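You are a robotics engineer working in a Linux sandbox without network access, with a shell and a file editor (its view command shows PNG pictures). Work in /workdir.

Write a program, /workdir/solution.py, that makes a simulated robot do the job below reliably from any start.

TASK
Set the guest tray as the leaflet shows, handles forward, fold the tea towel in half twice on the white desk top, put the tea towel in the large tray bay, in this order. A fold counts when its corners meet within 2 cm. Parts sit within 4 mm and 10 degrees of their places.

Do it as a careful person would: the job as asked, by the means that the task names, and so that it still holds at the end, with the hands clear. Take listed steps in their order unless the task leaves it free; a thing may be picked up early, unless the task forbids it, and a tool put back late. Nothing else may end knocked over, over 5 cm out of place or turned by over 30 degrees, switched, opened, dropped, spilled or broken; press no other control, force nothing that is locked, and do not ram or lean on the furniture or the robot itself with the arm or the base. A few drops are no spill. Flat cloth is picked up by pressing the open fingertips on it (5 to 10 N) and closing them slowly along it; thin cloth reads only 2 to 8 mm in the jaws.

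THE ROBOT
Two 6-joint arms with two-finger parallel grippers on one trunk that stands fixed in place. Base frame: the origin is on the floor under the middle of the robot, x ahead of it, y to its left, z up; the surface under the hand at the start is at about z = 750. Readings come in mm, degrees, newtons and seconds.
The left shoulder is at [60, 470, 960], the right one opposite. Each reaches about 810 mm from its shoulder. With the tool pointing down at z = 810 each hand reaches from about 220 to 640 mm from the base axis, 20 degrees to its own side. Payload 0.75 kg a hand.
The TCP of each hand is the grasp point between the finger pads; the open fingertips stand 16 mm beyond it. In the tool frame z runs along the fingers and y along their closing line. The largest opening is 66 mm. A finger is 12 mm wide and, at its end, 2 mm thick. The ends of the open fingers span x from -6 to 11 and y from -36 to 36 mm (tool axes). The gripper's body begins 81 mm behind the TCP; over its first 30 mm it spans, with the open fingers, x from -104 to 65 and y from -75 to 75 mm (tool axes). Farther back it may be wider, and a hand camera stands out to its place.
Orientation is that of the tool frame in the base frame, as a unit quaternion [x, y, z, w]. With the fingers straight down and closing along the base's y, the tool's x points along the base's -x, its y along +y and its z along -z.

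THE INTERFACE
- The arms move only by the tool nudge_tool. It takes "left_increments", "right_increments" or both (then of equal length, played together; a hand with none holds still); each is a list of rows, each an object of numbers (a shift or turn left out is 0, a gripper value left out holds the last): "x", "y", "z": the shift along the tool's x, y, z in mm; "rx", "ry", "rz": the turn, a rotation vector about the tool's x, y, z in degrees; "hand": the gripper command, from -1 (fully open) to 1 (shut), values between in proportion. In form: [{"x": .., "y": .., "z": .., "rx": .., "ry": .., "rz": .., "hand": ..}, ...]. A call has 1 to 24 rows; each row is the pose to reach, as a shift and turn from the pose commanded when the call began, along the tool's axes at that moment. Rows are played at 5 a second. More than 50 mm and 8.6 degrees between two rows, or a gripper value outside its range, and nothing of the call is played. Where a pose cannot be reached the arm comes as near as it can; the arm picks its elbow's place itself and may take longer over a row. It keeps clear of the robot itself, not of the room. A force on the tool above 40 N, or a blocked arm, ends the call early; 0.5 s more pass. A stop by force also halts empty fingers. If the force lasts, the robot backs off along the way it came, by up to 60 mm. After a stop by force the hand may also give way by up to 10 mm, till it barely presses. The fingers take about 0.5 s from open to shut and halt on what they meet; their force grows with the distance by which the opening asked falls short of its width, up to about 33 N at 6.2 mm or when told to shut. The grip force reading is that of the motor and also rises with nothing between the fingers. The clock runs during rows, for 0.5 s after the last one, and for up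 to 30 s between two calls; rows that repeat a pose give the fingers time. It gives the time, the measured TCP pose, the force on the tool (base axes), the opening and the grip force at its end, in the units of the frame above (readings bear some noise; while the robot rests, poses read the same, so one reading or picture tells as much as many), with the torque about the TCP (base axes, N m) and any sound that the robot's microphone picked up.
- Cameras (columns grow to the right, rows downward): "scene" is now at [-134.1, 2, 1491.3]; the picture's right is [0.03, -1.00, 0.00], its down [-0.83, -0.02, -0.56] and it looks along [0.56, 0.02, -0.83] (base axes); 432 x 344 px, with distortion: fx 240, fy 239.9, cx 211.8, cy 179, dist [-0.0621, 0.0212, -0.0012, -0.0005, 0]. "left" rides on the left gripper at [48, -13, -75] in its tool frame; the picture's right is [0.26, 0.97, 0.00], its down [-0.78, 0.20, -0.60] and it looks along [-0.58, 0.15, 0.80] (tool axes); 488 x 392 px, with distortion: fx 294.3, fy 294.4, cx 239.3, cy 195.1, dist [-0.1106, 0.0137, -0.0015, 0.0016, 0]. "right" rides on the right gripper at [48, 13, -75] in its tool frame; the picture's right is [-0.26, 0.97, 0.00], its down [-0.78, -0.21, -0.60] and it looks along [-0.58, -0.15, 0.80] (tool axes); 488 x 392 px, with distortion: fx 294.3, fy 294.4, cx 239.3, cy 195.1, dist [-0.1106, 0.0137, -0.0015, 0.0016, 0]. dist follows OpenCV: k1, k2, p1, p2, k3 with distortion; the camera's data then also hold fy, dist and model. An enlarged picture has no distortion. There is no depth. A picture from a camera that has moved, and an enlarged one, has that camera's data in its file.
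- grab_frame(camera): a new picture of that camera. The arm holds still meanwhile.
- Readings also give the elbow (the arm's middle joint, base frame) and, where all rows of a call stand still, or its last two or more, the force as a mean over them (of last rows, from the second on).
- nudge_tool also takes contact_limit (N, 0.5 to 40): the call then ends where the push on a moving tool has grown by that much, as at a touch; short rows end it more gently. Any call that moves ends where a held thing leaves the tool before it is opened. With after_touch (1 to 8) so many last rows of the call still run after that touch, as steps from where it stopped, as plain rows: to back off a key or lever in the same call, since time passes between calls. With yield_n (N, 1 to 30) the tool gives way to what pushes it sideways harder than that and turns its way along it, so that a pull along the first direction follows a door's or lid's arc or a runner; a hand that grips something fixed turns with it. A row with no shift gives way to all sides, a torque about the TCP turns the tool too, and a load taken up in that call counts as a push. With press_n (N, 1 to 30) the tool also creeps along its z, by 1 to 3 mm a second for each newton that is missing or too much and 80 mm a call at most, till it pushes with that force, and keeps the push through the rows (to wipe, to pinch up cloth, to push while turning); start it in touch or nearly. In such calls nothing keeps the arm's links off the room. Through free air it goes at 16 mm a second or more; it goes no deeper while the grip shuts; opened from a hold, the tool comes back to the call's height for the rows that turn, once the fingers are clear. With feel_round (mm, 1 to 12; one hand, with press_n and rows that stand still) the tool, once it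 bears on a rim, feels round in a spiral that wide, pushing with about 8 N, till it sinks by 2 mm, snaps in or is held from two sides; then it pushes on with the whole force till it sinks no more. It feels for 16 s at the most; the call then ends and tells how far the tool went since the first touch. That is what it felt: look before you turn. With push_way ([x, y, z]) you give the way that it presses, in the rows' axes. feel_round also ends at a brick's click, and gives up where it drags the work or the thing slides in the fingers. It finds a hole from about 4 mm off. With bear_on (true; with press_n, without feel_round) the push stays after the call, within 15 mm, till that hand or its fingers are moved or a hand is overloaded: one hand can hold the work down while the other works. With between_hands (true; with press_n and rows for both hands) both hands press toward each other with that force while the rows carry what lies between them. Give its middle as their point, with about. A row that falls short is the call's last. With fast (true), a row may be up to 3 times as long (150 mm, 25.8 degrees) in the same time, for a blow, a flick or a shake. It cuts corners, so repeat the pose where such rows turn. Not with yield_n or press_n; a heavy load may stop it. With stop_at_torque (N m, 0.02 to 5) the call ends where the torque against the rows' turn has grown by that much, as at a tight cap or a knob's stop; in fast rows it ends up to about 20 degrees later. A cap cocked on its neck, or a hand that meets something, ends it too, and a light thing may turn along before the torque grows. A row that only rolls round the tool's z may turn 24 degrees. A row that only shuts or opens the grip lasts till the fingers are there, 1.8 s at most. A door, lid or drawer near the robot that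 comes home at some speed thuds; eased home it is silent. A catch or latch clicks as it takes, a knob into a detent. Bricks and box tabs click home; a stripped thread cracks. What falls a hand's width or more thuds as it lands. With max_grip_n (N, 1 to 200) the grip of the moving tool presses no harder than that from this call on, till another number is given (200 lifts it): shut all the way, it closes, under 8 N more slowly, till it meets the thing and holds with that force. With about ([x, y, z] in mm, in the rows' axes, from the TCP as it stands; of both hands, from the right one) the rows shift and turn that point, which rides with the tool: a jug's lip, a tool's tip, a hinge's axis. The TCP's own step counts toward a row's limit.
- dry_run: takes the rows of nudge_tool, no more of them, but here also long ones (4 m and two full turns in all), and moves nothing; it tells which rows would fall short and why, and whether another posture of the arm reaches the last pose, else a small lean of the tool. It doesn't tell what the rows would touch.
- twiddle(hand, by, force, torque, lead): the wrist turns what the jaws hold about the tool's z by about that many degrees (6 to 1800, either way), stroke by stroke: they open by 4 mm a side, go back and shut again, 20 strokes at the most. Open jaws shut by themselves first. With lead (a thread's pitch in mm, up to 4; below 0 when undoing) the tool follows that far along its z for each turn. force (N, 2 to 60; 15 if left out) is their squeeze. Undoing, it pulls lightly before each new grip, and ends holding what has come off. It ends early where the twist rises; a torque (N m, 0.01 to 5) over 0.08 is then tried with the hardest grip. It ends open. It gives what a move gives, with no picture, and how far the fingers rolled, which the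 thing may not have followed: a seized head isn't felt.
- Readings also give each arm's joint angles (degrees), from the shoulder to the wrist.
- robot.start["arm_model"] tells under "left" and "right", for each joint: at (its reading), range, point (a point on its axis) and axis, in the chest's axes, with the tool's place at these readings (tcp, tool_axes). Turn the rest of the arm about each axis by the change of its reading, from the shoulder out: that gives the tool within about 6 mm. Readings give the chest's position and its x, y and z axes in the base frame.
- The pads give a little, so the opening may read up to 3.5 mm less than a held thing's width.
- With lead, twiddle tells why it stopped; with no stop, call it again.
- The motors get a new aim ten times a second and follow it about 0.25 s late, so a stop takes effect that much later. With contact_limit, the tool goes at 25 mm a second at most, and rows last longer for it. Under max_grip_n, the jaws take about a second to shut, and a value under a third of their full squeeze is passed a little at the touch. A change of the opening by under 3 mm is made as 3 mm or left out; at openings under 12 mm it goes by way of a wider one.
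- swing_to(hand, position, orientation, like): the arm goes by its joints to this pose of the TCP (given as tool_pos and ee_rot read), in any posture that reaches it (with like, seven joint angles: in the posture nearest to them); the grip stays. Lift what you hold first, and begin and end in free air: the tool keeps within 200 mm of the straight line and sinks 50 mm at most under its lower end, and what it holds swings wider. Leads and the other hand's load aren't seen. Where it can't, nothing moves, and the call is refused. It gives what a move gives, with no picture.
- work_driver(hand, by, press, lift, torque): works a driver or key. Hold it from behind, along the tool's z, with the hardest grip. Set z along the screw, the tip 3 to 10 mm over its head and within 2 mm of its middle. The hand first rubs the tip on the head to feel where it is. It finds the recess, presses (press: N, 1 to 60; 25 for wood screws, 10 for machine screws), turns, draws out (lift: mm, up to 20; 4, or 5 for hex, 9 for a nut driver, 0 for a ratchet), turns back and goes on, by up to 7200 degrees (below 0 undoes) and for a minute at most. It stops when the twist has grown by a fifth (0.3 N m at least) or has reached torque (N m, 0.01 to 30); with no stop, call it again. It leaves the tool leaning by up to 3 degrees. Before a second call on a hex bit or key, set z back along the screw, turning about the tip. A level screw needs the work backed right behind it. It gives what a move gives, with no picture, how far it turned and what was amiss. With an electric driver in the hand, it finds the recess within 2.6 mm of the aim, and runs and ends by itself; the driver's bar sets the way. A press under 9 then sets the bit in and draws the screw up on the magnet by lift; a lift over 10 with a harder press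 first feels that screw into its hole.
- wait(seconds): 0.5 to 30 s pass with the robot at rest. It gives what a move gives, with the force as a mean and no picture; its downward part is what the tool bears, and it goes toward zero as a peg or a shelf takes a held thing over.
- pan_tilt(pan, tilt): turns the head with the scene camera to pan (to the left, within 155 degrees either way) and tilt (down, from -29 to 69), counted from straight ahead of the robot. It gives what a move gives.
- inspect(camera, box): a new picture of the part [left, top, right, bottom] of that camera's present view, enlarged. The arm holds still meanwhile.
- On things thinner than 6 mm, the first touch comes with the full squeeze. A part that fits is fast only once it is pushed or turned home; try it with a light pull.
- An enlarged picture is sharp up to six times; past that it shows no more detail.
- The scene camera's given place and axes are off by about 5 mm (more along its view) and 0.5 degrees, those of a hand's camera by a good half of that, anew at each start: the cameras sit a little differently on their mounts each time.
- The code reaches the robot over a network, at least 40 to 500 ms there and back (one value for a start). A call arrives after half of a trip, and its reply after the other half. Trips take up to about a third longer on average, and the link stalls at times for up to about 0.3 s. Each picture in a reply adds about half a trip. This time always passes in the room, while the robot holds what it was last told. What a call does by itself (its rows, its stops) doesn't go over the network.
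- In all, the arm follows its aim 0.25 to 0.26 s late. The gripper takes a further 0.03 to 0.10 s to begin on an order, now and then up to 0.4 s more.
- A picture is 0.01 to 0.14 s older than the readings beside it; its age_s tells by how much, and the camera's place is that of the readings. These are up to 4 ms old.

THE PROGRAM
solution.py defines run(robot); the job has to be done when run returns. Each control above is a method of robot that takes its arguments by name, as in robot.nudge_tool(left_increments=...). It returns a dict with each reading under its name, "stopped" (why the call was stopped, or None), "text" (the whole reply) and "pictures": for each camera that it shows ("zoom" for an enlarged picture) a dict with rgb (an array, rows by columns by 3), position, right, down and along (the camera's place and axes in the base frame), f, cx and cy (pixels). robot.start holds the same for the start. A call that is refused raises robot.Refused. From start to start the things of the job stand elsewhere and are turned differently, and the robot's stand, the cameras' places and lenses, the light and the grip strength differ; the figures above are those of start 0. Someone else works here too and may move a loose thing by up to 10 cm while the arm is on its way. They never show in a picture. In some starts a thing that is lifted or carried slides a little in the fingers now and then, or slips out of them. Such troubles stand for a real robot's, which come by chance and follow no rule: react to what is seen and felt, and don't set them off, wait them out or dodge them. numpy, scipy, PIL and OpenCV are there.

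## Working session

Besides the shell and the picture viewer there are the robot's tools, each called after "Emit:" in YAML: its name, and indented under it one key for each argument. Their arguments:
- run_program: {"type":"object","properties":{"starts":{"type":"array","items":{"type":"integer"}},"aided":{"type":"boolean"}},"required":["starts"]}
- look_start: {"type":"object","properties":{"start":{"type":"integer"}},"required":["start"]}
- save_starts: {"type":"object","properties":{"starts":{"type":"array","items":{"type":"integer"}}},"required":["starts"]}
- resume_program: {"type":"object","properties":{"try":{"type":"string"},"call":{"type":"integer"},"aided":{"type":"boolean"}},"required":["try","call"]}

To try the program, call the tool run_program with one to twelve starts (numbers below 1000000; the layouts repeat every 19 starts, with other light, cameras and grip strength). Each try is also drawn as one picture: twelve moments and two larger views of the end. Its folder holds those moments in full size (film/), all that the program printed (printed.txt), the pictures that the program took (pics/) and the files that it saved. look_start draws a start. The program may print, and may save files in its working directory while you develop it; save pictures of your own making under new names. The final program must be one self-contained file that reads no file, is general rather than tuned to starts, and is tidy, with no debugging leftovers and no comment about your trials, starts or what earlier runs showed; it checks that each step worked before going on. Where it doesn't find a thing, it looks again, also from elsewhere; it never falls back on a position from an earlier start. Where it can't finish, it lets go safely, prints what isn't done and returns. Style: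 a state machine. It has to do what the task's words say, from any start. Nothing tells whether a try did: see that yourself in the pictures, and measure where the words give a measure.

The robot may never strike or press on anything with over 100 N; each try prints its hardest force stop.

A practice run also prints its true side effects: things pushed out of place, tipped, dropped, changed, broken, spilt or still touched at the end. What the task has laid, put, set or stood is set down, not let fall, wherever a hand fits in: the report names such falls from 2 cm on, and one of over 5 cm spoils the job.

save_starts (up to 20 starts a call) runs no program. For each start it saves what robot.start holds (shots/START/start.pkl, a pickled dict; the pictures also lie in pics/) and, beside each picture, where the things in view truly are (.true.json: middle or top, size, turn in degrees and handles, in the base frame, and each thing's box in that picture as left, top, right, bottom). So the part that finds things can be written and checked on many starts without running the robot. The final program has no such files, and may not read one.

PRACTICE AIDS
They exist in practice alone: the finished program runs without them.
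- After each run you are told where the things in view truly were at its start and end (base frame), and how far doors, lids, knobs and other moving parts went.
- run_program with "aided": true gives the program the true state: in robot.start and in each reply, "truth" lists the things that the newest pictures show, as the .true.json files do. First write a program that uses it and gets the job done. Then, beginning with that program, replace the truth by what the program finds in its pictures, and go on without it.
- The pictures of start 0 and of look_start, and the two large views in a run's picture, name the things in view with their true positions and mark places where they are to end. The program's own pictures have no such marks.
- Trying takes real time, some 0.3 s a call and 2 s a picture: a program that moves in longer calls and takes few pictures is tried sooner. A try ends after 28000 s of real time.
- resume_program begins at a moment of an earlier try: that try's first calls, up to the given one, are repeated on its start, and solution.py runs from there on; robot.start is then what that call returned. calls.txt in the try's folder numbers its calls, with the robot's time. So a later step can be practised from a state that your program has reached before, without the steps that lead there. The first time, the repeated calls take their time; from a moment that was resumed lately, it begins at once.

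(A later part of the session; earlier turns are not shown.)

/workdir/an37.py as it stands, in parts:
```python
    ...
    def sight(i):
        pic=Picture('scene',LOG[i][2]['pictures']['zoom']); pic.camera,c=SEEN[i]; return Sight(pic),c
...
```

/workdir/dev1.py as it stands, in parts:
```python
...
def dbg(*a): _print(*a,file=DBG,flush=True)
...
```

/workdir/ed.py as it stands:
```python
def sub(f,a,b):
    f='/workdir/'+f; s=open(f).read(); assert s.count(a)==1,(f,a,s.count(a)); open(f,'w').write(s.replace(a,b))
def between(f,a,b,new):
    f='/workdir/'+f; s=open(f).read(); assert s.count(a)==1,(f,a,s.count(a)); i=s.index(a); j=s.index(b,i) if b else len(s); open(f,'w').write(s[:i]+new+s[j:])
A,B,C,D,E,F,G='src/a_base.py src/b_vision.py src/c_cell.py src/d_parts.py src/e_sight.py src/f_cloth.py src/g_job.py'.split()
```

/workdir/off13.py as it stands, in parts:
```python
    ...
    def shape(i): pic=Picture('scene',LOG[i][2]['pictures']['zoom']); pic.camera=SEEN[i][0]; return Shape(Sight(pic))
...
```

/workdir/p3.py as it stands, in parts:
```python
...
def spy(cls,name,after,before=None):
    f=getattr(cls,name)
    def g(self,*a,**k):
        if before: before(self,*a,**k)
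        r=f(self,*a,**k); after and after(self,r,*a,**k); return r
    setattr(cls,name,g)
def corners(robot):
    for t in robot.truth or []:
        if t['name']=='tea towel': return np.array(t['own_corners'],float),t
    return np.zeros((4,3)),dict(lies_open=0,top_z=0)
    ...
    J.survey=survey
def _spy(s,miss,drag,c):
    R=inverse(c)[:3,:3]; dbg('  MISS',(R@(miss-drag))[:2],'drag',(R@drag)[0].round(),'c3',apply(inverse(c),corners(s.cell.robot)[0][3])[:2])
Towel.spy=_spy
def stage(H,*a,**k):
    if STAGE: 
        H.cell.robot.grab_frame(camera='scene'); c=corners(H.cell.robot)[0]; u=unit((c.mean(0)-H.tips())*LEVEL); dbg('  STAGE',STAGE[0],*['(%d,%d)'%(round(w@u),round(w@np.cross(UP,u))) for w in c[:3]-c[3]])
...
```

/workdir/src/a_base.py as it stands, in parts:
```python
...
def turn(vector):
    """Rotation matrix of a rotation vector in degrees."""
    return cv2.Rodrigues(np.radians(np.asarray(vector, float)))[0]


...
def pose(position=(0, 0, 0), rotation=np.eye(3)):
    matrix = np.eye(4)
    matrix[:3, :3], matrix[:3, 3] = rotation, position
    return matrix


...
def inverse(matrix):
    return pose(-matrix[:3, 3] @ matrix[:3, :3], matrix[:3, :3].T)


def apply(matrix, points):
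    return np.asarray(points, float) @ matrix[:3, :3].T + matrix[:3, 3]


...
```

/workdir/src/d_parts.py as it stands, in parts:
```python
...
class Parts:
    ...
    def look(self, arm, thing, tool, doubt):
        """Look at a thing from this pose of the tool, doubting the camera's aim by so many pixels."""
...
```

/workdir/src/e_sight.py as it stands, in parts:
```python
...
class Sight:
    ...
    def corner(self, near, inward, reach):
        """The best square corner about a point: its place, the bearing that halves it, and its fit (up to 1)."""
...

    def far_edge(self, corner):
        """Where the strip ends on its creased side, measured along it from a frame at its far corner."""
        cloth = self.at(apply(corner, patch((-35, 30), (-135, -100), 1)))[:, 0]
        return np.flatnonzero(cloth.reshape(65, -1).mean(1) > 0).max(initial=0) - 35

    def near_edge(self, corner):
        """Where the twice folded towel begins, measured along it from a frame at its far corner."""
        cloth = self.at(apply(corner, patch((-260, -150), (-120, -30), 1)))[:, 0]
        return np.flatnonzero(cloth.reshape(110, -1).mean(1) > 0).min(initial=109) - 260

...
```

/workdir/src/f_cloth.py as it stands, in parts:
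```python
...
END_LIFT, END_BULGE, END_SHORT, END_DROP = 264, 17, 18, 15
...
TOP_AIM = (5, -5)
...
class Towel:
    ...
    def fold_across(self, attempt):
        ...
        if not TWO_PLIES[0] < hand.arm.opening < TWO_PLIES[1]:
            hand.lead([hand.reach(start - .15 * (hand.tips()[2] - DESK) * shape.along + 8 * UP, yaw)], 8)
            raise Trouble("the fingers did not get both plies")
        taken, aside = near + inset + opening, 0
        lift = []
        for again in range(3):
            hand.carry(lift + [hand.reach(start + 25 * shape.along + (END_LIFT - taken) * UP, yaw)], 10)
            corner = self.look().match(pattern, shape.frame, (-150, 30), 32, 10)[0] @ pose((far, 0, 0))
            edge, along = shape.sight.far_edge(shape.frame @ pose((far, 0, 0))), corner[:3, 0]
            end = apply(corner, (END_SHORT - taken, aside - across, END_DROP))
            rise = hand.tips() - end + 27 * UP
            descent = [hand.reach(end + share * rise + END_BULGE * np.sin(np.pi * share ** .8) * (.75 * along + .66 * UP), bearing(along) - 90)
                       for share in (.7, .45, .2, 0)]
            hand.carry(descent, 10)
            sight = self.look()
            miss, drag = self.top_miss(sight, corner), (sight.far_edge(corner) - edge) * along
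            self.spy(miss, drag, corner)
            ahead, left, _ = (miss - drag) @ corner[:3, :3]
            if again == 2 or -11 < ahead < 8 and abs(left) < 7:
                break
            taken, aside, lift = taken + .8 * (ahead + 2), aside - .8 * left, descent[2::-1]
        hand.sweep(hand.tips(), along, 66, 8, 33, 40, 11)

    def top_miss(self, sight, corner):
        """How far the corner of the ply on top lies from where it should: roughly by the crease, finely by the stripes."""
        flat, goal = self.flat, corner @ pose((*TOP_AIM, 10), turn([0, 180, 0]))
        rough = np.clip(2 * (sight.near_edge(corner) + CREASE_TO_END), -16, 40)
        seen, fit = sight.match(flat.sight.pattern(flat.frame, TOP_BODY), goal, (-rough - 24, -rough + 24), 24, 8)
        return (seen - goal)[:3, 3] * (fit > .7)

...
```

```bash
cd /workdir && cat > e41.py <<'EOF'
from ed import *
sub(F,"""            edge, along = shape.sight.far_edge(shape.frame @ pose((far, 0, 0))), corner[:3, 0]
            end = apply(corner, (END_SHORT - taken, aside - across, END_DROP))
""","""            end, along = apply(corner, (END_SHORT - taken, aside - across, END_DROP)), corner[:3, 0]
""")
sub(F,"""            sight = self.look()
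            miss, drag = self.top_miss(sight, corner), (sight.far_edge(corner) - edge) * along
            self.spy(miss, drag, corner)
            ahead, left, _ = (miss - drag) @ corner[:3, :3]
            if again == 2 or -11 < ahead < 8 and abs(left) < 7:
                break
            taken, aside, lift = taken + .8 * (ahead + 2), aside - .8 * left, descent[2::-1]
""","""            ahead, left, _ = self.top_miss(corner)
            if again == 2 or abs(ahead) < 10 and abs(left) < 8:
                break
            taken, aside, lift = taken + .8 * ahead, aside - .8 * left, descent[2::-1]
""")
sub(F,"""    def top_miss(self, sight, corner):""","""    def top_miss(self, corner):""")
sub(F,"""        flat, goal = self.flat, corner @ pose((*TOP_AIM, 10), turn([0, 180, 0]))""","""        sight, flat, goal = self.look(), self.flat, corner @ pose((*TOP_AIM, 10), turn([0, 180, 0]))""")
sub(F,"""        return (seen - goal)[:3, 3] * (fit > .7)""","""        return (seen - goal)[:3, 3] @ corner[:3, :3] * (fit > .7)""")
between(E,"    def far_edge(self, corner):","    def near_edge","")
between('p3.py',"def _spy(s,miss,drag,c):","def stage(","""spy(Towel,'top_miss',lambda s,r,c:dbg('  MISS',r[:2],'drag',0,'c3',apply(inverse(c),corners(s.cell.robot)[0][3])[:2]))
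""")
EOF
python3 e41.py; cat src/d_parts.py
```

```text
# -------------------------------------------------------- holders and cups

RIM_IN_HAND = {"holder": np.array([1.5, 0, -4]), "cup": np.array([1.5, 0, 3])}
SQUEEZE = {"holder": 20, "cup": 3}
CUP_IN_JAWS = 55.4
LEANS, TURNS = np.array([0, 10, 19, 27, 34, -10, -20]), np.arange(0, 360, 10)
NEVER = 1e4
BUMP = 14  # newtons of push that end a descent


def grip_on(thing, lean, turned):
    """Pose of the tool, in the frame of a thing's stand, that takes it round its rim."""
    return tool_pose(thing.height * UP, turned, lean, RIM_IN_HAND[thing.kind])


def outline_of(thing):
    """Points on a thing, in the frame of its stand."""
    around = heading(np.arange(0, 360, 30))
    handle = [(50, 0, 16), (50, 0, 36)] if thing.kind == "holder" else np.zeros((0, 3))
    return np.vstack([thing.foot_radius * around, thing.top_radius * around + thing.height * UP, handle])


class Parts:
    """Moves holders and cups; where one grip won't do, by way of the large bay."""

    def __init__(self, cell):
        self.cell, self.world = cell, cell.world
        self.in_hand = None

    def place_in_ring(self, holder):
        ring = self.world.rings[self.world.holders.index(holder)]
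        return spun(pose(self.world.foot(ring), self.cell.tray()[:3, :3]), 180)

    def rests_at(self, thing, stand):
        off = inverse(stand) @ self.world.stand(thing)
        return (thing.found and np.linalg.norm(off[:2, 3]) < 3.8 and off[2, 3] < 2.8 and off[2, 2] > np.cos(np.radians(5))
                and (thing.kind == "cup" or abs(bearing(off[:3, 0])) < 6.5))

    def is_set(self, holder):
        """Whether a holder sits in its ring with the handle forward."""
        return self.rests_at(holder, self.place_in_ring(holder))

    def free_spot(self, thing):
        """A free stand in the large bay that both arms reach."""
        tray = self.cell.tray()
        middle = apply(inverse(tray), (0, 0, 0))[1].clip(-45, 45)
        spots = [tray @ pose((-RINGS_TO_BAY + ahead, aside, 0)) for ahead, aside in
                 ((0, middle), (0, 75), (0, -75), (45, middle), (-45, middle))]
        return max(spots, key=lambda spot: min(self.cell.clearance(apply(spot, outline_of(thing)), [thing], 0), 35))

    def costs(self, arm, thing, stand):
        """How awkward each grip (lean, turn) is on a thing at this stand."""
        tools = [stand @ grip_on(thing, lean, turned) for lean in LEANS for turned in TURNS]
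        reach = np.array([arm.ease(raised(tool, 20)) for tool in tools])
        room = self.cell.clearance(np.array([apply(tool, GRIPPER) for tool in tools]), [thing], DESK - 20)
        costs = (12 / np.maximum(reach, .1)) ** 2 + (8 / np.maximum(room, .1)) ** 2 + NEVER * ((reach < 3) | (room < 2))
        return costs.reshape(len(LEANS), -1) + ((LEANS[:, None] - 8) / 25) ** 2 + .7 * (LEANS[:, None] <= 0)

    def plan(self, thing, goal):
        """The first hop of the easiest way to a goal: its cost, arm, grip, and the stand where it ends."""
        spot, arms = self.free_spot(thing), list(self.cell.arms.values())
        start, relay, end = (np.array([[np.roll(costs, -spin, 1) for spin in range(len(TURNS))]
                                       for costs in (self.costs(arm, thing, stand) for arm in arms)])
                             for stand in (self.world.stand(thing), spot, goal))
        if thing.kind == "holder":
            end[:, 1:] = NEVER
            for costs in (start, relay):
                costs += NEVER * (abs(wrap(2 * TURNS)) > 100)
        onward = (relay + end.min(1, keepdims=True)).min((0, 2, 3))
        ways = np.array([start[:, :1] + end, start[:, :1] + relay + onward[:, None, None] + 3])
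        relayed, side, spin, lean, turned = np.unravel_index(np.argmin(ways), ways.shape)
        if ways.min() >= NEVER:
            raise Trouble(f"no grip was found for the {thing}")
        return (ways.min(), arms[side], grip_on(thing, LEANS[lean], TURNS[turned]),
                spun(spot if relayed else goal, TURNS[spin]))

    def hop(self, thing, goal):
        """Bring a thing to its goal, or else into the large bay."""
        _, arm, grip, _ = self.plan(thing, goal)
        self.cell.make_way(arm)
        self.look(arm, thing, raised(self.world.stand(thing) @ grip, 105), 20)
        _, chosen, grip, stand = self.plan(thing, goal)
        if chosen is arm and not self.rests_at(thing, goal):
            self.take(arm, thing, grip)
            self.set_down(arm, thing, stand)

    def look(self, arm, thing, tool, doubt):
        """Look at a thing from this pose of the tool, doubting the camera's aim by so many pixels."""
        self.cell.travel(arm, arm.within_reach(tool))
        picture = self.cell.photo(arm)
        if not doubt or thing not in self.world.learn(picture, doubt=doubt)[0]:
            self.world.loosen(thing, 4, 2, 5)
            self.world.track(picture, thing, 14)
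            if thing not in self.world.learn(picture)[0]:
                raise Trouble(f"the {thing} is not where it was")

    def take(self, arm, thing, grip):
        world, rim = self.world, RIM_IN_HAND[thing.kind]
        arm.jaws(66)
        planned = world.stand(thing)
        world.loosen(thing, 1.5, 1, 2)
        self.look(arm, thing, raised(planned @ grip, 42), 10)
        stand = world.stand(thing)
        if thing.kind == "holder" and abs(wrap(thing.handle() - bearing(planned[:3, 0]))) > 12:
            raise Trouble(f"the handle of the {thing} is not where it seemed")
        tool, top = stand @ grip, world.top(thing)
        arm.line(raised(tool, 22 - rim[2]), 14)
        arm.settle(top + (22 - rim[2]) * UP, rim)
        self.cell.touch_tray(.3)
        arm.settle(top, rim, 1.8, 2, contact_limit=BUMP)
        arm.jaws(0, 0, max_grip_n=SQUEEZE[thing.kind])
        if not 35 < arm.opening < 63:
            raise Trouble(f"the jaws missed the {thing}")
        self.in_hand = arm, thing, inverse(arm.tool()) @ stand
        arm.line(arm.within_reach(raised(arm.tool(), 30)), 10)

    def look_in_hand(self):
        """Measure anew how the thing sits between the fingers."""
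        arm, thing, held = self.in_hand
        if arm.opening < 30:
            raise Trouble(f"the {thing} slipped out of the fingers")
        picture = self.cell.photo(arm)
        self.world.expect(thing, arm.tool() @ held, 3, 3, 3)
        if thing.kind == "cup":
            thing.squash = arm.tool()[:3, 1] * (CUP_IN_JAWS - arm.opening) / 2
        self.world.track(picture, thing, 8)
        if thing in self.world.learn(picture)[0]:
            held = inverse(self.world.frames(picture, self.world.x)[0]) @ self.world.stand(thing)
            self.in_hand = arm, thing, held
        return held

    def set_down(self, arm, thing, stand):
        world = self.world
        in_holder = stand[2, 3] > TRAY_FLOOR + CUP_SEAT / 2
        above, brink, drop = (50, 42, 3) if in_holder else (30, 13, 1)
        held = self.look_in_hand()
        body = np.vstack([GRIPPER, apply(held, outline_of(thing))])
        self.cell.travel(arm, arm.within_reach(raised(stand, above) @ inverse(held)), body, [thing])
        held = self.look_in_hand()
        arm.line(raised(stand, brink) @ inverse(held), 10)
        arm.settle(stand[:3, 3] + brink * UP, held[:3, 3])
        if in_holder:
            arm.line(raised(stand, 20) @ inverse(held), 8)
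        arm.settle(stand[:3, 3] + drop * UP, held[:3, 3], 1.8, 2, contact_limit=BUMP)
        arm.jaws(66, 66)
        self.in_hand = None
        for holder in world.holders:
            if np.linalg.norm(world.foot(holder) - stand[:3, 3]) < 20:
                world.loosen(holder, .7, .5, 1)
                holder.handle_votes *= 3 / max(holder.handle_votes.max(), 3)
        world.expect(thing, stand, 2, 1.5, 2)
        self.cell.touch_tray(.4)
        arm.settle(arm.tool()[:3, 3] + 24 * UP, tries=1)
        self.look(arm, thing, raised(arm.tool(), 70), 0)

    def put_aside(self):
        """Set the thing in hand down in the large bay, turned as it suits the arm."""
        arm, thing, held = self.in_hand
        spot = self.free_spot(thing)
        arm.line(arm.within_reach(raised(arm.tool(), 30)), 10)

        def comfort(stand):
            tool = stand @ inverse(held)
            return min(arm.ease(raised(tool, 20)), self.cell.clearance(apply(tool, GRIPPER), [thing], DESK - 20))

        self.set_down(arm, thing, max((spun(spot, spin) for spin in TURNS), key=comfort))
```

```bash
cd /workdir && cat src/b_vision.py; cat p1.py
```

```text
# ---------------------------------------------------------------- pictures

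class Picture:
    """An image with its lens; `camera` is the best known pose of the camera that took it."""

    def __init__(self, name, data, arm=None):
        self.name = name
        self.rgb = cv2.GaussianBlur(data["rgb"].astype(np.float32), (0, 0), 0.7)
        self.light = cv2.GaussianBlur(self.rgb.mean(2), (0, 0), 4) + 15
        self.clear = np.ones(self.light.shape, np.float32)
        u, _, v = np.linalg.svd(np.array([data["right"], data["down"], data["along"]], float).T)
        self.given = self.camera = pose(data["position"], u @ v)
        self.focal = np.array([data["f"], data.get("fy", data["f"])])
        self.centre = np.array([data["cx"], data["cy"]])
        self.distortion = np.array(data.get("dist", np.zeros(5)), float)
        if arm:
            self.q, self.opening = arm.q, arm.opening
            self.given = inverse(chain(name, arm.q)[0]) @ self.given

    def project(self, points):
        """Pixels of points that are given in the camera's frame."""
        depth = np.maximum(points[..., 2], 1.0)
        x, y = points[..., 0] / depth, points[..., 1] / depth
        r = np.minimum(x * x + y * y, 2.5)
        k1, k2, p1, p2, k3 = self.distortion
        gain = 1 + r * (k1 + r * (k2 + r * k3))
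        bent = x * gain + 2 * p1 * x * y + p2 * (r + 2 * x * x), y * gain + p1 * (r + 2 * y * y) + 2 * p2 * x * y
        return np.stack(bent, -1) * self.focal + self.centre

    def pixels(self, points):
        return self.project(apply(inverse(self.camera), points))

    def shows(self, pixels):
        return sample(self.clear, pixels) > 0.99

    def plan(self, z, low, high, step):
        """The picture laid on the level z: grid points, their colours, and which of them it shows."""
        x, y = np.meshgrid(*(np.arange(a, b, step) for a, b in zip(low[:2], high[:2])), indexing="ij")
        points = np.stack([x, y, np.full_like(x, z, float)], -1)
        pixels = self.pixels(points)
        return points, sample(self.rgb, pixels), self.shows(pixels)


def sample(image, pixels):
    flat = pixels.reshape(-1, 2).astype(np.float32)
    padded = np.vstack([flat, np.zeros((1024 - len(flat) % 1024, 2), np.float32)]).reshape(-1, 1024, 2)
    values = cv2.remap(image, padded, None, cv2.INTER_LINEAR, borderMode=cv2.BORDER_CONSTANT)
    return values.reshape(-1, *image.shape[2:])[:len(flat)].reshape(pixels.shape[:-1] + image.shape[2:])


def tint(rgb, colour):
    """How strongly pixels have one of the four colours: about 0 for none, 1 for fully."""
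    r, g, b = np.moveaxis(rgb, -1, 0)
    excess = {"red": r - np.maximum(g, b) - abs(g - b), "yellow": np.minimum(r, g) - b - abs(r - g),
              "green": g - np.maximum(r, b), "blue": b - np.maximum(r, g)}[colour]
    return np.clip(excess / (r + g + b + 20) / 0.16 - 0.25, 0, 1)


# ------------------------------------------------------------------ things

COLOURS = ("red", "yellow", "green", "blue")
HUES = {"red": (1, -.5, -.5), "yellow": (.5, .5, -1), "green": (-.6, 1, -.4), "blue": (-.7, -.3, 1),
        "grey": (1 / 3, 1 / 3, 1 / 3), "band": (-.7, .4, -.4), "ridge": (0, 0, 0)}
SIZES = {"ring": (8.4, 31.1, 31.1), "holder": (40.0, 24.0, 29.7), "cup": (60.0, 21.4, 29.0)}  # height, radii
CUP_SEAT = 4.0
# Circles that show as edges: radius, height, how the wall must face the camera, contrast, its sign.
CIRCLES = {
    "ring": [(31.1, 8.4, (-1, -.03), "own", -1), (31.1, 0, (.05, 1), "own", -1),
             (26.6, 0, (-1, -.05), "own", 1), (26.6, 6.6, (.05, .7), "own", 1)],
    "holder": [(29.7, 40, (-2, -.02), "own", -1), (29.7, 40, (.15, 2), "grey", -1),
               (26.4, 40, (-2, 2), "grey", 1), (24.0, 0, (.02, 2), "own", -1)],
    "cup": [(28.8, 60, (-2, 2), "ridge", 1),
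            (24.8, 26.6, (.2, 2), "band", 1), (23.8, 19.2, (.2, 2), "band", -1)],
}
HANDLE = np.array([(34, 35.5), (38, 35.5), (42, 35), (46, 32.5), (47.7, 28), (47.2, 23), (45, 19), (41, 17)])
# A finger's corners in the tool frame, y counted from its inner face; and pairs of them that bound it in view.
FINGER = np.array([(7.18, 0, 16), (-1.77, -.06, 15.86), (-14.23, 3.32, -20), (7.88, 2.46, 16.19),
                   (14.44, 14.99, -15), (-28, 7, -60), (22, 33, -60), (22, 0, -60)], float)
FINGER_EDGES = ((0, 1), (1, 2), (3, 4))


class Thing:
    """A ring, holder or cup; `slots` are its foot's place and its tilt in the filter."""

    def __init__(self, kind, colour, slots):
        self.kind, self.colour, self.slots = kind, colour, slots
        self.height, self.foot_radius, self.top_radius = SIZES[kind]
        self.found = False
        self.squash = np.zeros(3)  # how far, and along which line, a grip presses the rim oval
        self.handle_votes = np.zeros(180)

    def __str__(self):
        return f"{self.colour} {self.kind}"

    def handle(self):
        """Bearing of the handle, by the votes of the pictures so far."""
        votes = np.convolve(np.tile(self.handle_votes, 3), np.ones(3), "same")[180:360]
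        near = np.argmax(votes) + np.arange(-6, 7)
        weights = np.maximum(votes[near % 180] - votes.max() / 3, 0) + 1e-9
        return wrap(2 * near @ weights / weights.sum())


class Edges:
    """Points on a body's visible edges: where they should show, and where they are found."""

    def __init__(self, picture, body, view, points, along, outward, contrasts, signs):
        pixels = picture.project(apply(view, points))
        tangents = unit(picture.project(apply(view, points + .1 * along)) - pixels)
        normals = tangents[:, ::-1] * [1, -1]
        normals *= np.sign(((picture.project(apply(view, points + .1 * outward)) - pixels) * normals).sum(1))[:, None]
        keep = apply(view, points)[:, 2] > 20
        keep &= (pixels > 4).all(1) & (pixels < np.array(picture.light.shape[::-1]) - 5).all(1)
        if body:
            keep &= picture.shows(pixels)
        self.picture, self.body = picture, body
        self.points, self.pixels, self.normals = points[keep], pixels[keep], normals[keep]
        self.ridge = (np.array(contrasts) == "ridge")[keep]
        self.hues = (np.array([HUES[name] for name in contrasts]).reshape(-1, 3) * np.c_[signs])[keep]
        self.gap = np.where(self.ridge, max(1.6, picture.focal[0] / np.linalg.norm(view[:3, 3])), 1.0)[:, None]

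    def response(self, pixels):
        """How well the picture has these edges at the given pixels (..., n, 2)."""
        outside, middle, inside = (sample(self.picture.rgb, pixels + k * self.gap * self.normals) for k in (1, 0, -1))
        ridge = (2 * middle - outside - inside).min(-1)
        strength = np.where(self.ridge, ridge, ((outside - inside) * self.hues).sum(-1))
        return strength / np.maximum(sample(self.picture.light, pixels), 15) * (outside.any(-1) & inside.any(-1))

    def scores(self, shifts):
        return np.tanh(self.response(self.pixels + shifts[:, None]) / .25).sum(1)

    def search(self, reach):
        """Find each edge within `reach` pixels across it."""
        offsets = np.arange(-reach, reach + .01, .5)
        found = self.response(self.pixels + offsets[:, None, None] * self.normals)
        peak = (found[1:-1] >= found[:-2]) & (found[1:-1] >= found[2:])
        best = np.argmax(found[1:-1] * peak * np.exp(-.5 * (offsets[1:-1, None] / reach) ** 2), 0)
        each = np.arange(len(best))
        before, top, after = (found[best + k, each] for k in range(3))
        self.offsets = offsets[best + 1] + np.clip(.25 * (before - after) / np.minimum(before - 2 * top + after, -1e-6), -1, 1)
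        self.found = self.pixels + self.offsets[:, None] * self.normals
        self.weights = np.where(peak[best, each] & (top > .04), np.minimum(top / .15, 1), 0)

    def support(self):
        return np.mean((self.weights > 0) & (abs(self.offsets) < 1.2))


def square_of_shifts(reach, step):
    line = np.arange(-reach, reach + .1, step)
    return np.stack(np.meshgrid(line, line), -1).reshape(-1, 2)


# ------------------------------------------------------------------- world

ARM_SPREAD = [3] * 6 + [.1] * 4 + [6] * 3 + [.7] * 3
MOUNT_SPREAD = [2.5, 2.5, 5, .3, .3, .3]
SCENE_SPREAD = [5, 5, 10, .5, .5, .5]
JITTER_SPREAD = [.3, .3, .3, .08, .08, .08]


class World:
    """One Kalman filter over the errors of arms and cameras and the places of all things."""

    def __init__(self):
        self.spread = np.zeros(0)
        self.jitter = self.claim(JITTER_SPREAD)
        self.mount = {"scene": self.claim(SCENE_SPREAD), **{side: self.claim(MOUNT_SPREAD) for side in SIDES}}
        self.arm = {side: self.claim(ARM_SPREAD) for side in SIDES}
        self.rings, self.holders, self.cups = (
            [Thing(kind, colour if kind != "cup" else "white", self.claim([30] * 5)) for colour in COLOURS]
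            for kind in ("ring", "holder", "cup"))
        self.things = self.rings + self.holders + self.cups
        self.x, self.covariance = np.zeros(len(self.spread)), np.diag(self.spread ** 2)

    def claim(self, spread):
        self.spread = np.r_[self.spread, spread]
        return np.arange(len(self.spread) - len(spread), len(self.spread))

    def reset(self, slots, value, spread):
        self.x[slots] = value
        self.covariance[slots] = self.covariance[:, slots] = 0
        self.covariance[slots, slots] = np.square(spread)

    def put(self, thing, foot, across, height, tilt=0.0, lean=(0, 0)):
        """Start a thing afresh at `foot`, doubting its place, height and tilt by so much."""
        self.reset(thing.slots, np.r_[foot, lean], [across, across, height, tilt + .02, tilt + .02])
        thing.found, thing.squash = True, np.zeros(3)

    def expect(self, thing, stand, across, height, tilt):
        """Start a thing afresh where it should now be, its handle along the x of `stand`."""
        lean = turn_vector(spun(stand, -bearing(stand[:3, 0])))[:2]
        self.put(thing, stand[:3, 3], across, height, tilt, lean)
        thing.handle_votes[:] = 3.0 * (np.arange(180) == round(bearing(stand[:3, 0]) / 2) % 180)

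    def loosen(self, thing, across, height, tilt):
        self.covariance[thing.slots, thing.slots] += np.square([across, across, height, tilt, tilt])

    def jog(self, things, shift):
        """Allow that these things have slid together, by about `shift` mm."""
        middle, ways = np.mean([self.foot(thing) for thing in things], 0), np.zeros((len(self.x), 3))
        for thing in things:
            ways[thing.slots[:2]] = np.c_[np.eye(2), np.cross(UP, self.foot(thing) - middle)[:2] / 250]
        self.covariance += shift ** 2 * ways @ ways.T

    def cup_in(self, holder):
        """The cup that sits in a holder, if one does."""
        for cup in self.cups:
            off = self.top(cup) - self.foot(holder) - (CUP_SEAT + cup.height) * UP
            if cup.found and holder.found and np.linalg.norm(off[:2]) < 8 and off[2] < 5:
                return cup
        return None

    def stand(self, thing):
        """Pose of a thing's foot, with x toward its handle."""
        return spun(self.pose(thing), thing.handle())

    def pose(self, thing, x=None):
        return small_pose(np.r_[(self.x if x is None else x)[thing.slots], 0])

    def foot(self, thing):
        return self.x[thing.slots[:3]].copy()

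    def top(self, thing):
        return apply(self.pose(thing), thing.height * UP)

    def frames(self, picture, x):
        """Poses of the tool that bears the camera (if any) and of the camera."""
        mounted = picture.given @ small_pose(x[self.mount[picture.name]])
        if picture.name == "scene":
            return None, mounted @ small_pose(x[self.jitter] / 8)
        tool = true_pose(picture.name, picture.q, x[self.arm[picture.name]]) @ small_pose(x[self.jitter])
        return tool, tool @ mounted

    def aim(self, picture):
        """Give a picture the present estimate of its camera, and blank out the fingers in it."""
        tool, picture.camera = self.frames(picture, self.x)
        if tool is not None:
            mask = np.zeros(picture.light.shape, np.uint8)
            for side in (1, -1):
                corners = (FINGER + [0, picture.opening / 2, 0]) * [1, side, 1]
                outline = np.vstack([corners + (corners[0] - corners) * t for t in (0, .3, .6)])
                cv2.fillConvexPoly(mask, cv2.convexHull(picture.pixels(apply(tool, outline)).astype(np.int32)), 1)
            picture.clear = 1 - cv2.dilate(mask, np.ones((11, 11), np.uint8)).astype(np.float32)

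    def overlaps(self, points, eye, thing, behind=False):
        """Which points the thing hides from the eye (with `behind`, also those that it backs)."""
        levels = np.linspace(0, 1, 7)
        centres = apply(self.pose(thing), np.outer(levels * thing.height, UP))
        share = (centres[:, 2] - points[..., 2:]) / (eye[2] - points[..., 2:])
        crossing = points[..., None, :2] + share[..., None] * (eye - points)[..., None, :2]
        radii = thing.foot_radius + (thing.top_radius - thing.foot_radius) * levels + 1.5
        return ((np.linalg.norm(crossing - centres[:, :2], axis=-1) < radii) & (behind | (share > 0))).any(-1)

    def hidden(self, points, eye, but):
        hidden = np.zeros(points.shape[:-1], bool)
        for other in self.holders + self.cups:
            if other.found and other is not but:
                hidden |= self.overlaps(points, eye, other)
        return hidden

    def edges(self, picture, thing, x, frames, count=48):
        """The edges of a thing (of the fingers, for None) as they should show with the estimate x."""
        tool, camera = frames
        parts = []
        if thing is None:
            view = inverse(camera) @ tool
            for side in (1, -1):
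                corners = (FINGER + [0, picture.opening / 2, 0]) * [1, side, 1]
                for a, b in FINGER_EDGES:
                    parts += [(point, corners[b] - corners[a], point - corners[:5].mean(0), "grey", 1)
                              for point in np.linspace(corners[a], corners[b], 8)[1:-1]]
        else:
            body = self.pose(thing, x)
            view, outward = inverse(camera) @ body, heading((np.arange(count) + .5) * 360 / count)
            walls = outward - UP * (thing.top_radius - thing.foot_radius) / thing.height * .8
            dent = np.outer(outward @ unit(thing.squash), thing.squash) / thing.top_radius
            for radius, height, (least, most), contrast, sign in CIRCLES[thing.kind]:
                points = radius * (outward - dent) + height * UP
                facing = (unit(inverse(view)[:3, 3] - points) * walls).sum(1)
                seen = (least < facing) & (facing < most) & ~self.hidden(apply(body, points), camera[:3, 3], thing)
                parts += [(point, (-out[1], out[0], 0), out, thing.colour if contrast == "own" else contrast, sign)
                          for point, out in zip(points[seen], outward[seen])]
        vectors = (np.array([part[k] for part in parts], float).reshape(-1, 3) for k in range(3))
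        return Edges(picture, thing, view, *vectors, [part[3] for part in parts], [part[4] for part in parts])

    def misfit(self, picture, edges, x):
        tool, camera = self.frames(picture, x)
        view = inverse(camera)
        points = np.vstack([apply(view @ (self.pose(e.body, x) if e.body else tool), e.points) for e in edges])
        return ((picture.project(points) - np.vstack([e.found for e in edges]))
                * np.vstack([e.normals for e in edges])).sum(1)

    def fit(self, picture, bodies, x, reaches):
        """Fit the estimate to the edges in a picture; gives it, its information, and the last edges."""
        prior = information = np.linalg.inv(self.covariance)
        for reach in reaches:
            frames = self.frames(picture, x)
            edges = [e for e in (self.edges(picture, body, x, frames) for body in bodies) if len(e.points) >= 12]
            if not edges:
                break
            for e in edges:
                e.search(reach if e.body else min(reach, 3))
            slots = np.concatenate([self.jitter, self.mount[picture.name], self.arm.get(picture.name, []),
                                    *(e.body.slots for e in edges if e.body)]).astype(int)
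            misfit = self.misfit(picture, edges, x)
            slopes = np.zeros((len(misfit), len(x)))
            for slot in slots:
                slopes[:, slot] = (self.misfit(picture, edges, x + .01 * (np.arange(len(x)) == slot)) - misfit) / .01
            trust, step = np.concatenate([e.weights for e in edges]) ** 2, np.zeros(len(x))
            for _ in range(4):
                weights = trust / (1 + ((misfit + slopes @ step) / (reach / 4)) ** 2)
                information = prior + slopes.T @ (slopes * weights[:, None])
                step = np.linalg.solve(information, prior @ (self.x - x) - slopes.T @ (weights * misfit))
            x = x + step
        return x, information, edges

    def swivel(self, picture, things, reach):
        """A first estimate for a picture whose camera may look `reach` pixels aside."""
        shifts, best = square_of_shifts(reach, 2), (-1, self.x)
        tool, camera = self.frames(picture, self.x)
        for roll in (-5, 0, 5) if reach > 20 else (0,):
            rolled = camera @ pose(rotation=turn([0, 0, roll]))
            scores = sum(self.edges(picture, thing, self.x, (tool, rolled), 20).scores(shifts) for thing in things)
            if scores.max() > best[0]:
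                across, down = np.degrees(shifts[np.argmax(scores)] / picture.focal / 1.1)
                change = rolled @ pose(rotation=turn([down, -across, 0])) @ inverse(camera)
                local, x = inverse(tool) @ change @ tool, self.x.copy()
                x[self.jitter] = np.r_[local[:3, 3], turn_vector(local)]
                best = scores.max(), x
        return best[1]

    def seat_camera(self, pictures):
        """Find how a hand's camera sits on its mount, from the fingers in some of its pictures."""
        shifts, scores = np.mgrid[-9:9:.7, -9:9:.7, -17:17:1.].reshape(3, -1).T, 0
        for picture in pictures:
            tool, camera = frames = self.frames(picture, self.x)
            edges = self.edges(picture, None, self.x, frames)
            pixels = picture.project(apply(inverse(camera) @ tool, edges.points) - shifts[:, None])
            scores += np.tanh(edges.response(pixels) / .25).sum(1)
        self.reset(self.mount[pictures[0].name][:3], shifts[np.argmax(scores)], [.6, .6, 1])

    def slide(self, picture, thing, reach):
        """Shift a thing on its level to where the picture shows it best; gives that fit, 0 to 1."""
        edges = self.edges(picture, thing, self.x, self.frames(picture, self.x), 32)
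        if len(edges.points) < 10:
            return 0.0
        top = self.top(thing)
        slopes = picture.pixels(top + np.eye(3)[:2]) - picture.pixels(top)
        shifts = square_of_shifts(reach, max(reach / 24, 1 / abs(slopes).max()))
        best = shifts[np.argmax(edges.scores(shifts @ slopes))]
        self.x[thing.slots[:2]] += best
        fits = np.tanh(edges.response(edges.pixels + best @ slopes) / .25)
        return min(fits[kind].mean() for kind in (edges.ridge, ~edges.ridge) if kind.any())

    def track(self, picture, thing, reach):
        """Bring the estimate of a thing that may have shifted by `reach` mm near to what a picture shows."""
        self.slide(picture, thing, reach)
        self.x[thing.slots] = self.fit(picture, [thing], self.x, (12, 8, 5))[0][thing.slots]

    def learn(self, picture, things=None, doubt=0):
        """Update the filter with a picture; gives the things that it confirms, and those that it misses."""
        things = [thing for thing in things or self.things if thing.found]
        self.reset(self.jitter, 0, JITTER_SPREAD)
        self.aim(picture)
        on_hand = picture.name in SIDES
        fingers = [None] if on_hand and picture.opening > 64 else []
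        x = self.swivel(picture, things, doubt) if doubt and on_hand else self.x
        x, _, edges = self.fit(picture, things + fingers, x, (12, 9, 6, 4, 3, 2)[on_hand:] if doubt else (6, 4, 2))
        missed = [e.body for e in edges if e.body and e.support() < 0.5]
        seen = [e.body for e in edges if e.body and e.body not in missed]
        if seen:
            self.x, information, _ = self.fit(picture, seen + fingers, x, (2,))
            self.covariance = np.linalg.inv(information)
            self.aim(picture)
        for thing in seen:
            if thing.kind == "holder":
                self.vote_on_handle(picture, thing)
        return seen, missed

    def vote_on_handle(self, picture, holder):
        loops = heading(np.arange(0, 360, 2))[:, None] * HANDLE[:, :1] + UP * HANDLE[:, 1:]
        points, eye = apply(self.pose(holder), loops), picture.camera[:3, 3]
        pixels = picture.pixels(points)
        telling = picture.shows(pixels) & ~self.hidden(points, eye, holder)
        for same_colour in (holder, self.rings[self.holders.index(holder)]):
            telling &= ~self.overlaps(points, eye, same_colour, True)
        votes = ((tint(sample(picture.rgb, pixels), holder.colour) - .25) * telling).sum(1)
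        if telling[(np.argmax(votes) + np.arange(-6, 7)) % 180].any(1).all():
            holder.handle_votes += votes

    def candidates(self, picture, thing, low, high, level, count):
        """Likely feet of things like this one within a box, by matching their top from above."""
        points, rgb, shown = picture.plan(level + thing.height, low, high, 1.5)
        radius = np.linalg.norm(square_of_shifts(39, 1.5), axis=1).reshape(53, 53)

        def band(inner, outer):
            inside = (inner <= radius) & (radius < outer)
            return inside / inside.sum()

        if thing.kind == "cup":
            feature = np.log(rgb.min(-1) + 20)
            feature = np.clip(feature - cv2.GaussianBlur(feature, (0, 0), 1.5), -.02, .06) * shown
            kernel = band(27.6, 29.6) - band(24, 26.5)
        elif thing.kind == "holder":
            feature, kernel = tint(rgb, thing.colour), band(0, 29) - band(31, 37)
        else:
            feature, kernel = tint(rgb, thing.colour), band(26.5, 31) - band(0, 22)
        match = cv2.filter2D(feature, -1, kernel, borderType=cv2.BORDER_CONSTANT)
        peaks = (match >= cv2.dilate(match, np.ones((15, 15), np.uint8))) & (match > 0) & shown
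        return (points[peaks] - thing.height * UP)[np.argsort(-match[peaks])[:count]]

    def spot(self, picture, thing, low, high, level, height_doubt):
        """Look for a thing within a box of a picture; says whether it is there."""
        self.aim(picture)
        others = [other for other in self.things
                  if other.found and other is not thing and (other.kind == "ring") == (thing.kind == "ring")]
        feet = [foot for foot in self.candidates(picture, thing, low, high, level, 10 if thing.kind == "cup" else 3)
                if not any(9 * (other.kind != thing.kind) <= np.linalg.norm((foot - self.foot(other))[:2]) < 45
                           for other in others)]
        for leans in (np.zeros((1, 3)), 10 * heading(np.arange(0, 360, 45)))[:1 if thing.kind == "ring" else 2]:
            rated = [(0.0, None)]
            for foot, lean in ((foot, lean) for foot in feet for lean in leans):
                self.put(thing, foot + thing.height * (UP - turn(lean)[:, 2]), 8, height_doubt, 0, lean[:2])
                rated.append((self.slide(picture, thing, 6 + np.linalg.norm(lean)), self.x[thing.slots]))
            score, place = max(rated, key=lambda pair: pair[0])
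            if score > 0.3:
                self.put(thing, place[:3], 20, height_doubt, 4 * leans.any(), place[3:])
                thing.handle_votes[:] = 0
                return True
        thing.found = False
        return False
import os
def truth_of(robot,world,thing,off=np.zeros(3)):
    best=None
    for t in robot.truth or []:
        if t['name']==('small white cup' if thing.kind=='cup' else f'{thing.colour} cup holder'):
            c=np.array(t['centre'],float); h=t['yaw']-90
            if thing.kind=='holder': c=c-10.5*heading(h)
            c[2]=t['foot_top_z'][0]
            d=np.linalg.norm(c-world.foot(thing))
            if best is None or d<best[0]: best=d,c,h,t['tilt']
    return 'none' if best is None else f'est-true {world.foot(thing)-best[1]} handle {wrap(thing.handle()-best[2]):.0f} tilt true {best[3]} est {world.x[thing.slots[3:]]} z {best[1][2]} votes {thing.handle_votes.max():.1f}'
def spy(cls,name,after):
    f=getattr(cls,name)
    def g(self,*a,**k):
        r=f(self,*a,**k); after(self,r,*a,**k); return r
    setattr(cls,name,g)
spy(Arm,'settle',lambda s,r,*a,**k:dbg('    settle',len(LOG)-1,r,'F',s.force))
spy(Arm,'jaws',lambda s,r,*a,**k:dbg('    jaws',len(LOG)-1,a[-1],s.opening))
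spy(Parts,'plan',lambda s,r,t,g:dbg(' plan',t,s.world.foot(t),round(t.handle()),'cost %.1f'%r[0],r[1].side,'lean %.0f'%np.degrees(-np.arcsin(r[2][2,0])),'turn %.0f'%bearing(-r[2][:3,0]),'to',r[3][:3,3],'%.0f'%bearing(r[3][:3,0])))
spy(Parts,'look',lambda s,r,a,t,*_:dbg('  look',t,truth_of(s.cell.robot,s.world,t)))
spy(Parts,'look_in_hand',lambda s,r:dbg('  in hand rim',apply(r,UP*s.in_hand[1].height),'axis',np.degrees(r[:3,2]),'h',np.degrees(r[:3,0]),truth_of(s.cell.robot,s.world,s.in_hand[1])))
def main(robot):
    J=Job(robot); J.run(); W=J.world; P=J.parts
    print('set',[int(P.is_set(h)) for h in W.holders],[int(bool(W.cup_in(h))) for h in W.holders],'clock',robot.clock)
    for t in W.holders+W.cups: dbg('END',t,truth_of(robot,W,t))
```

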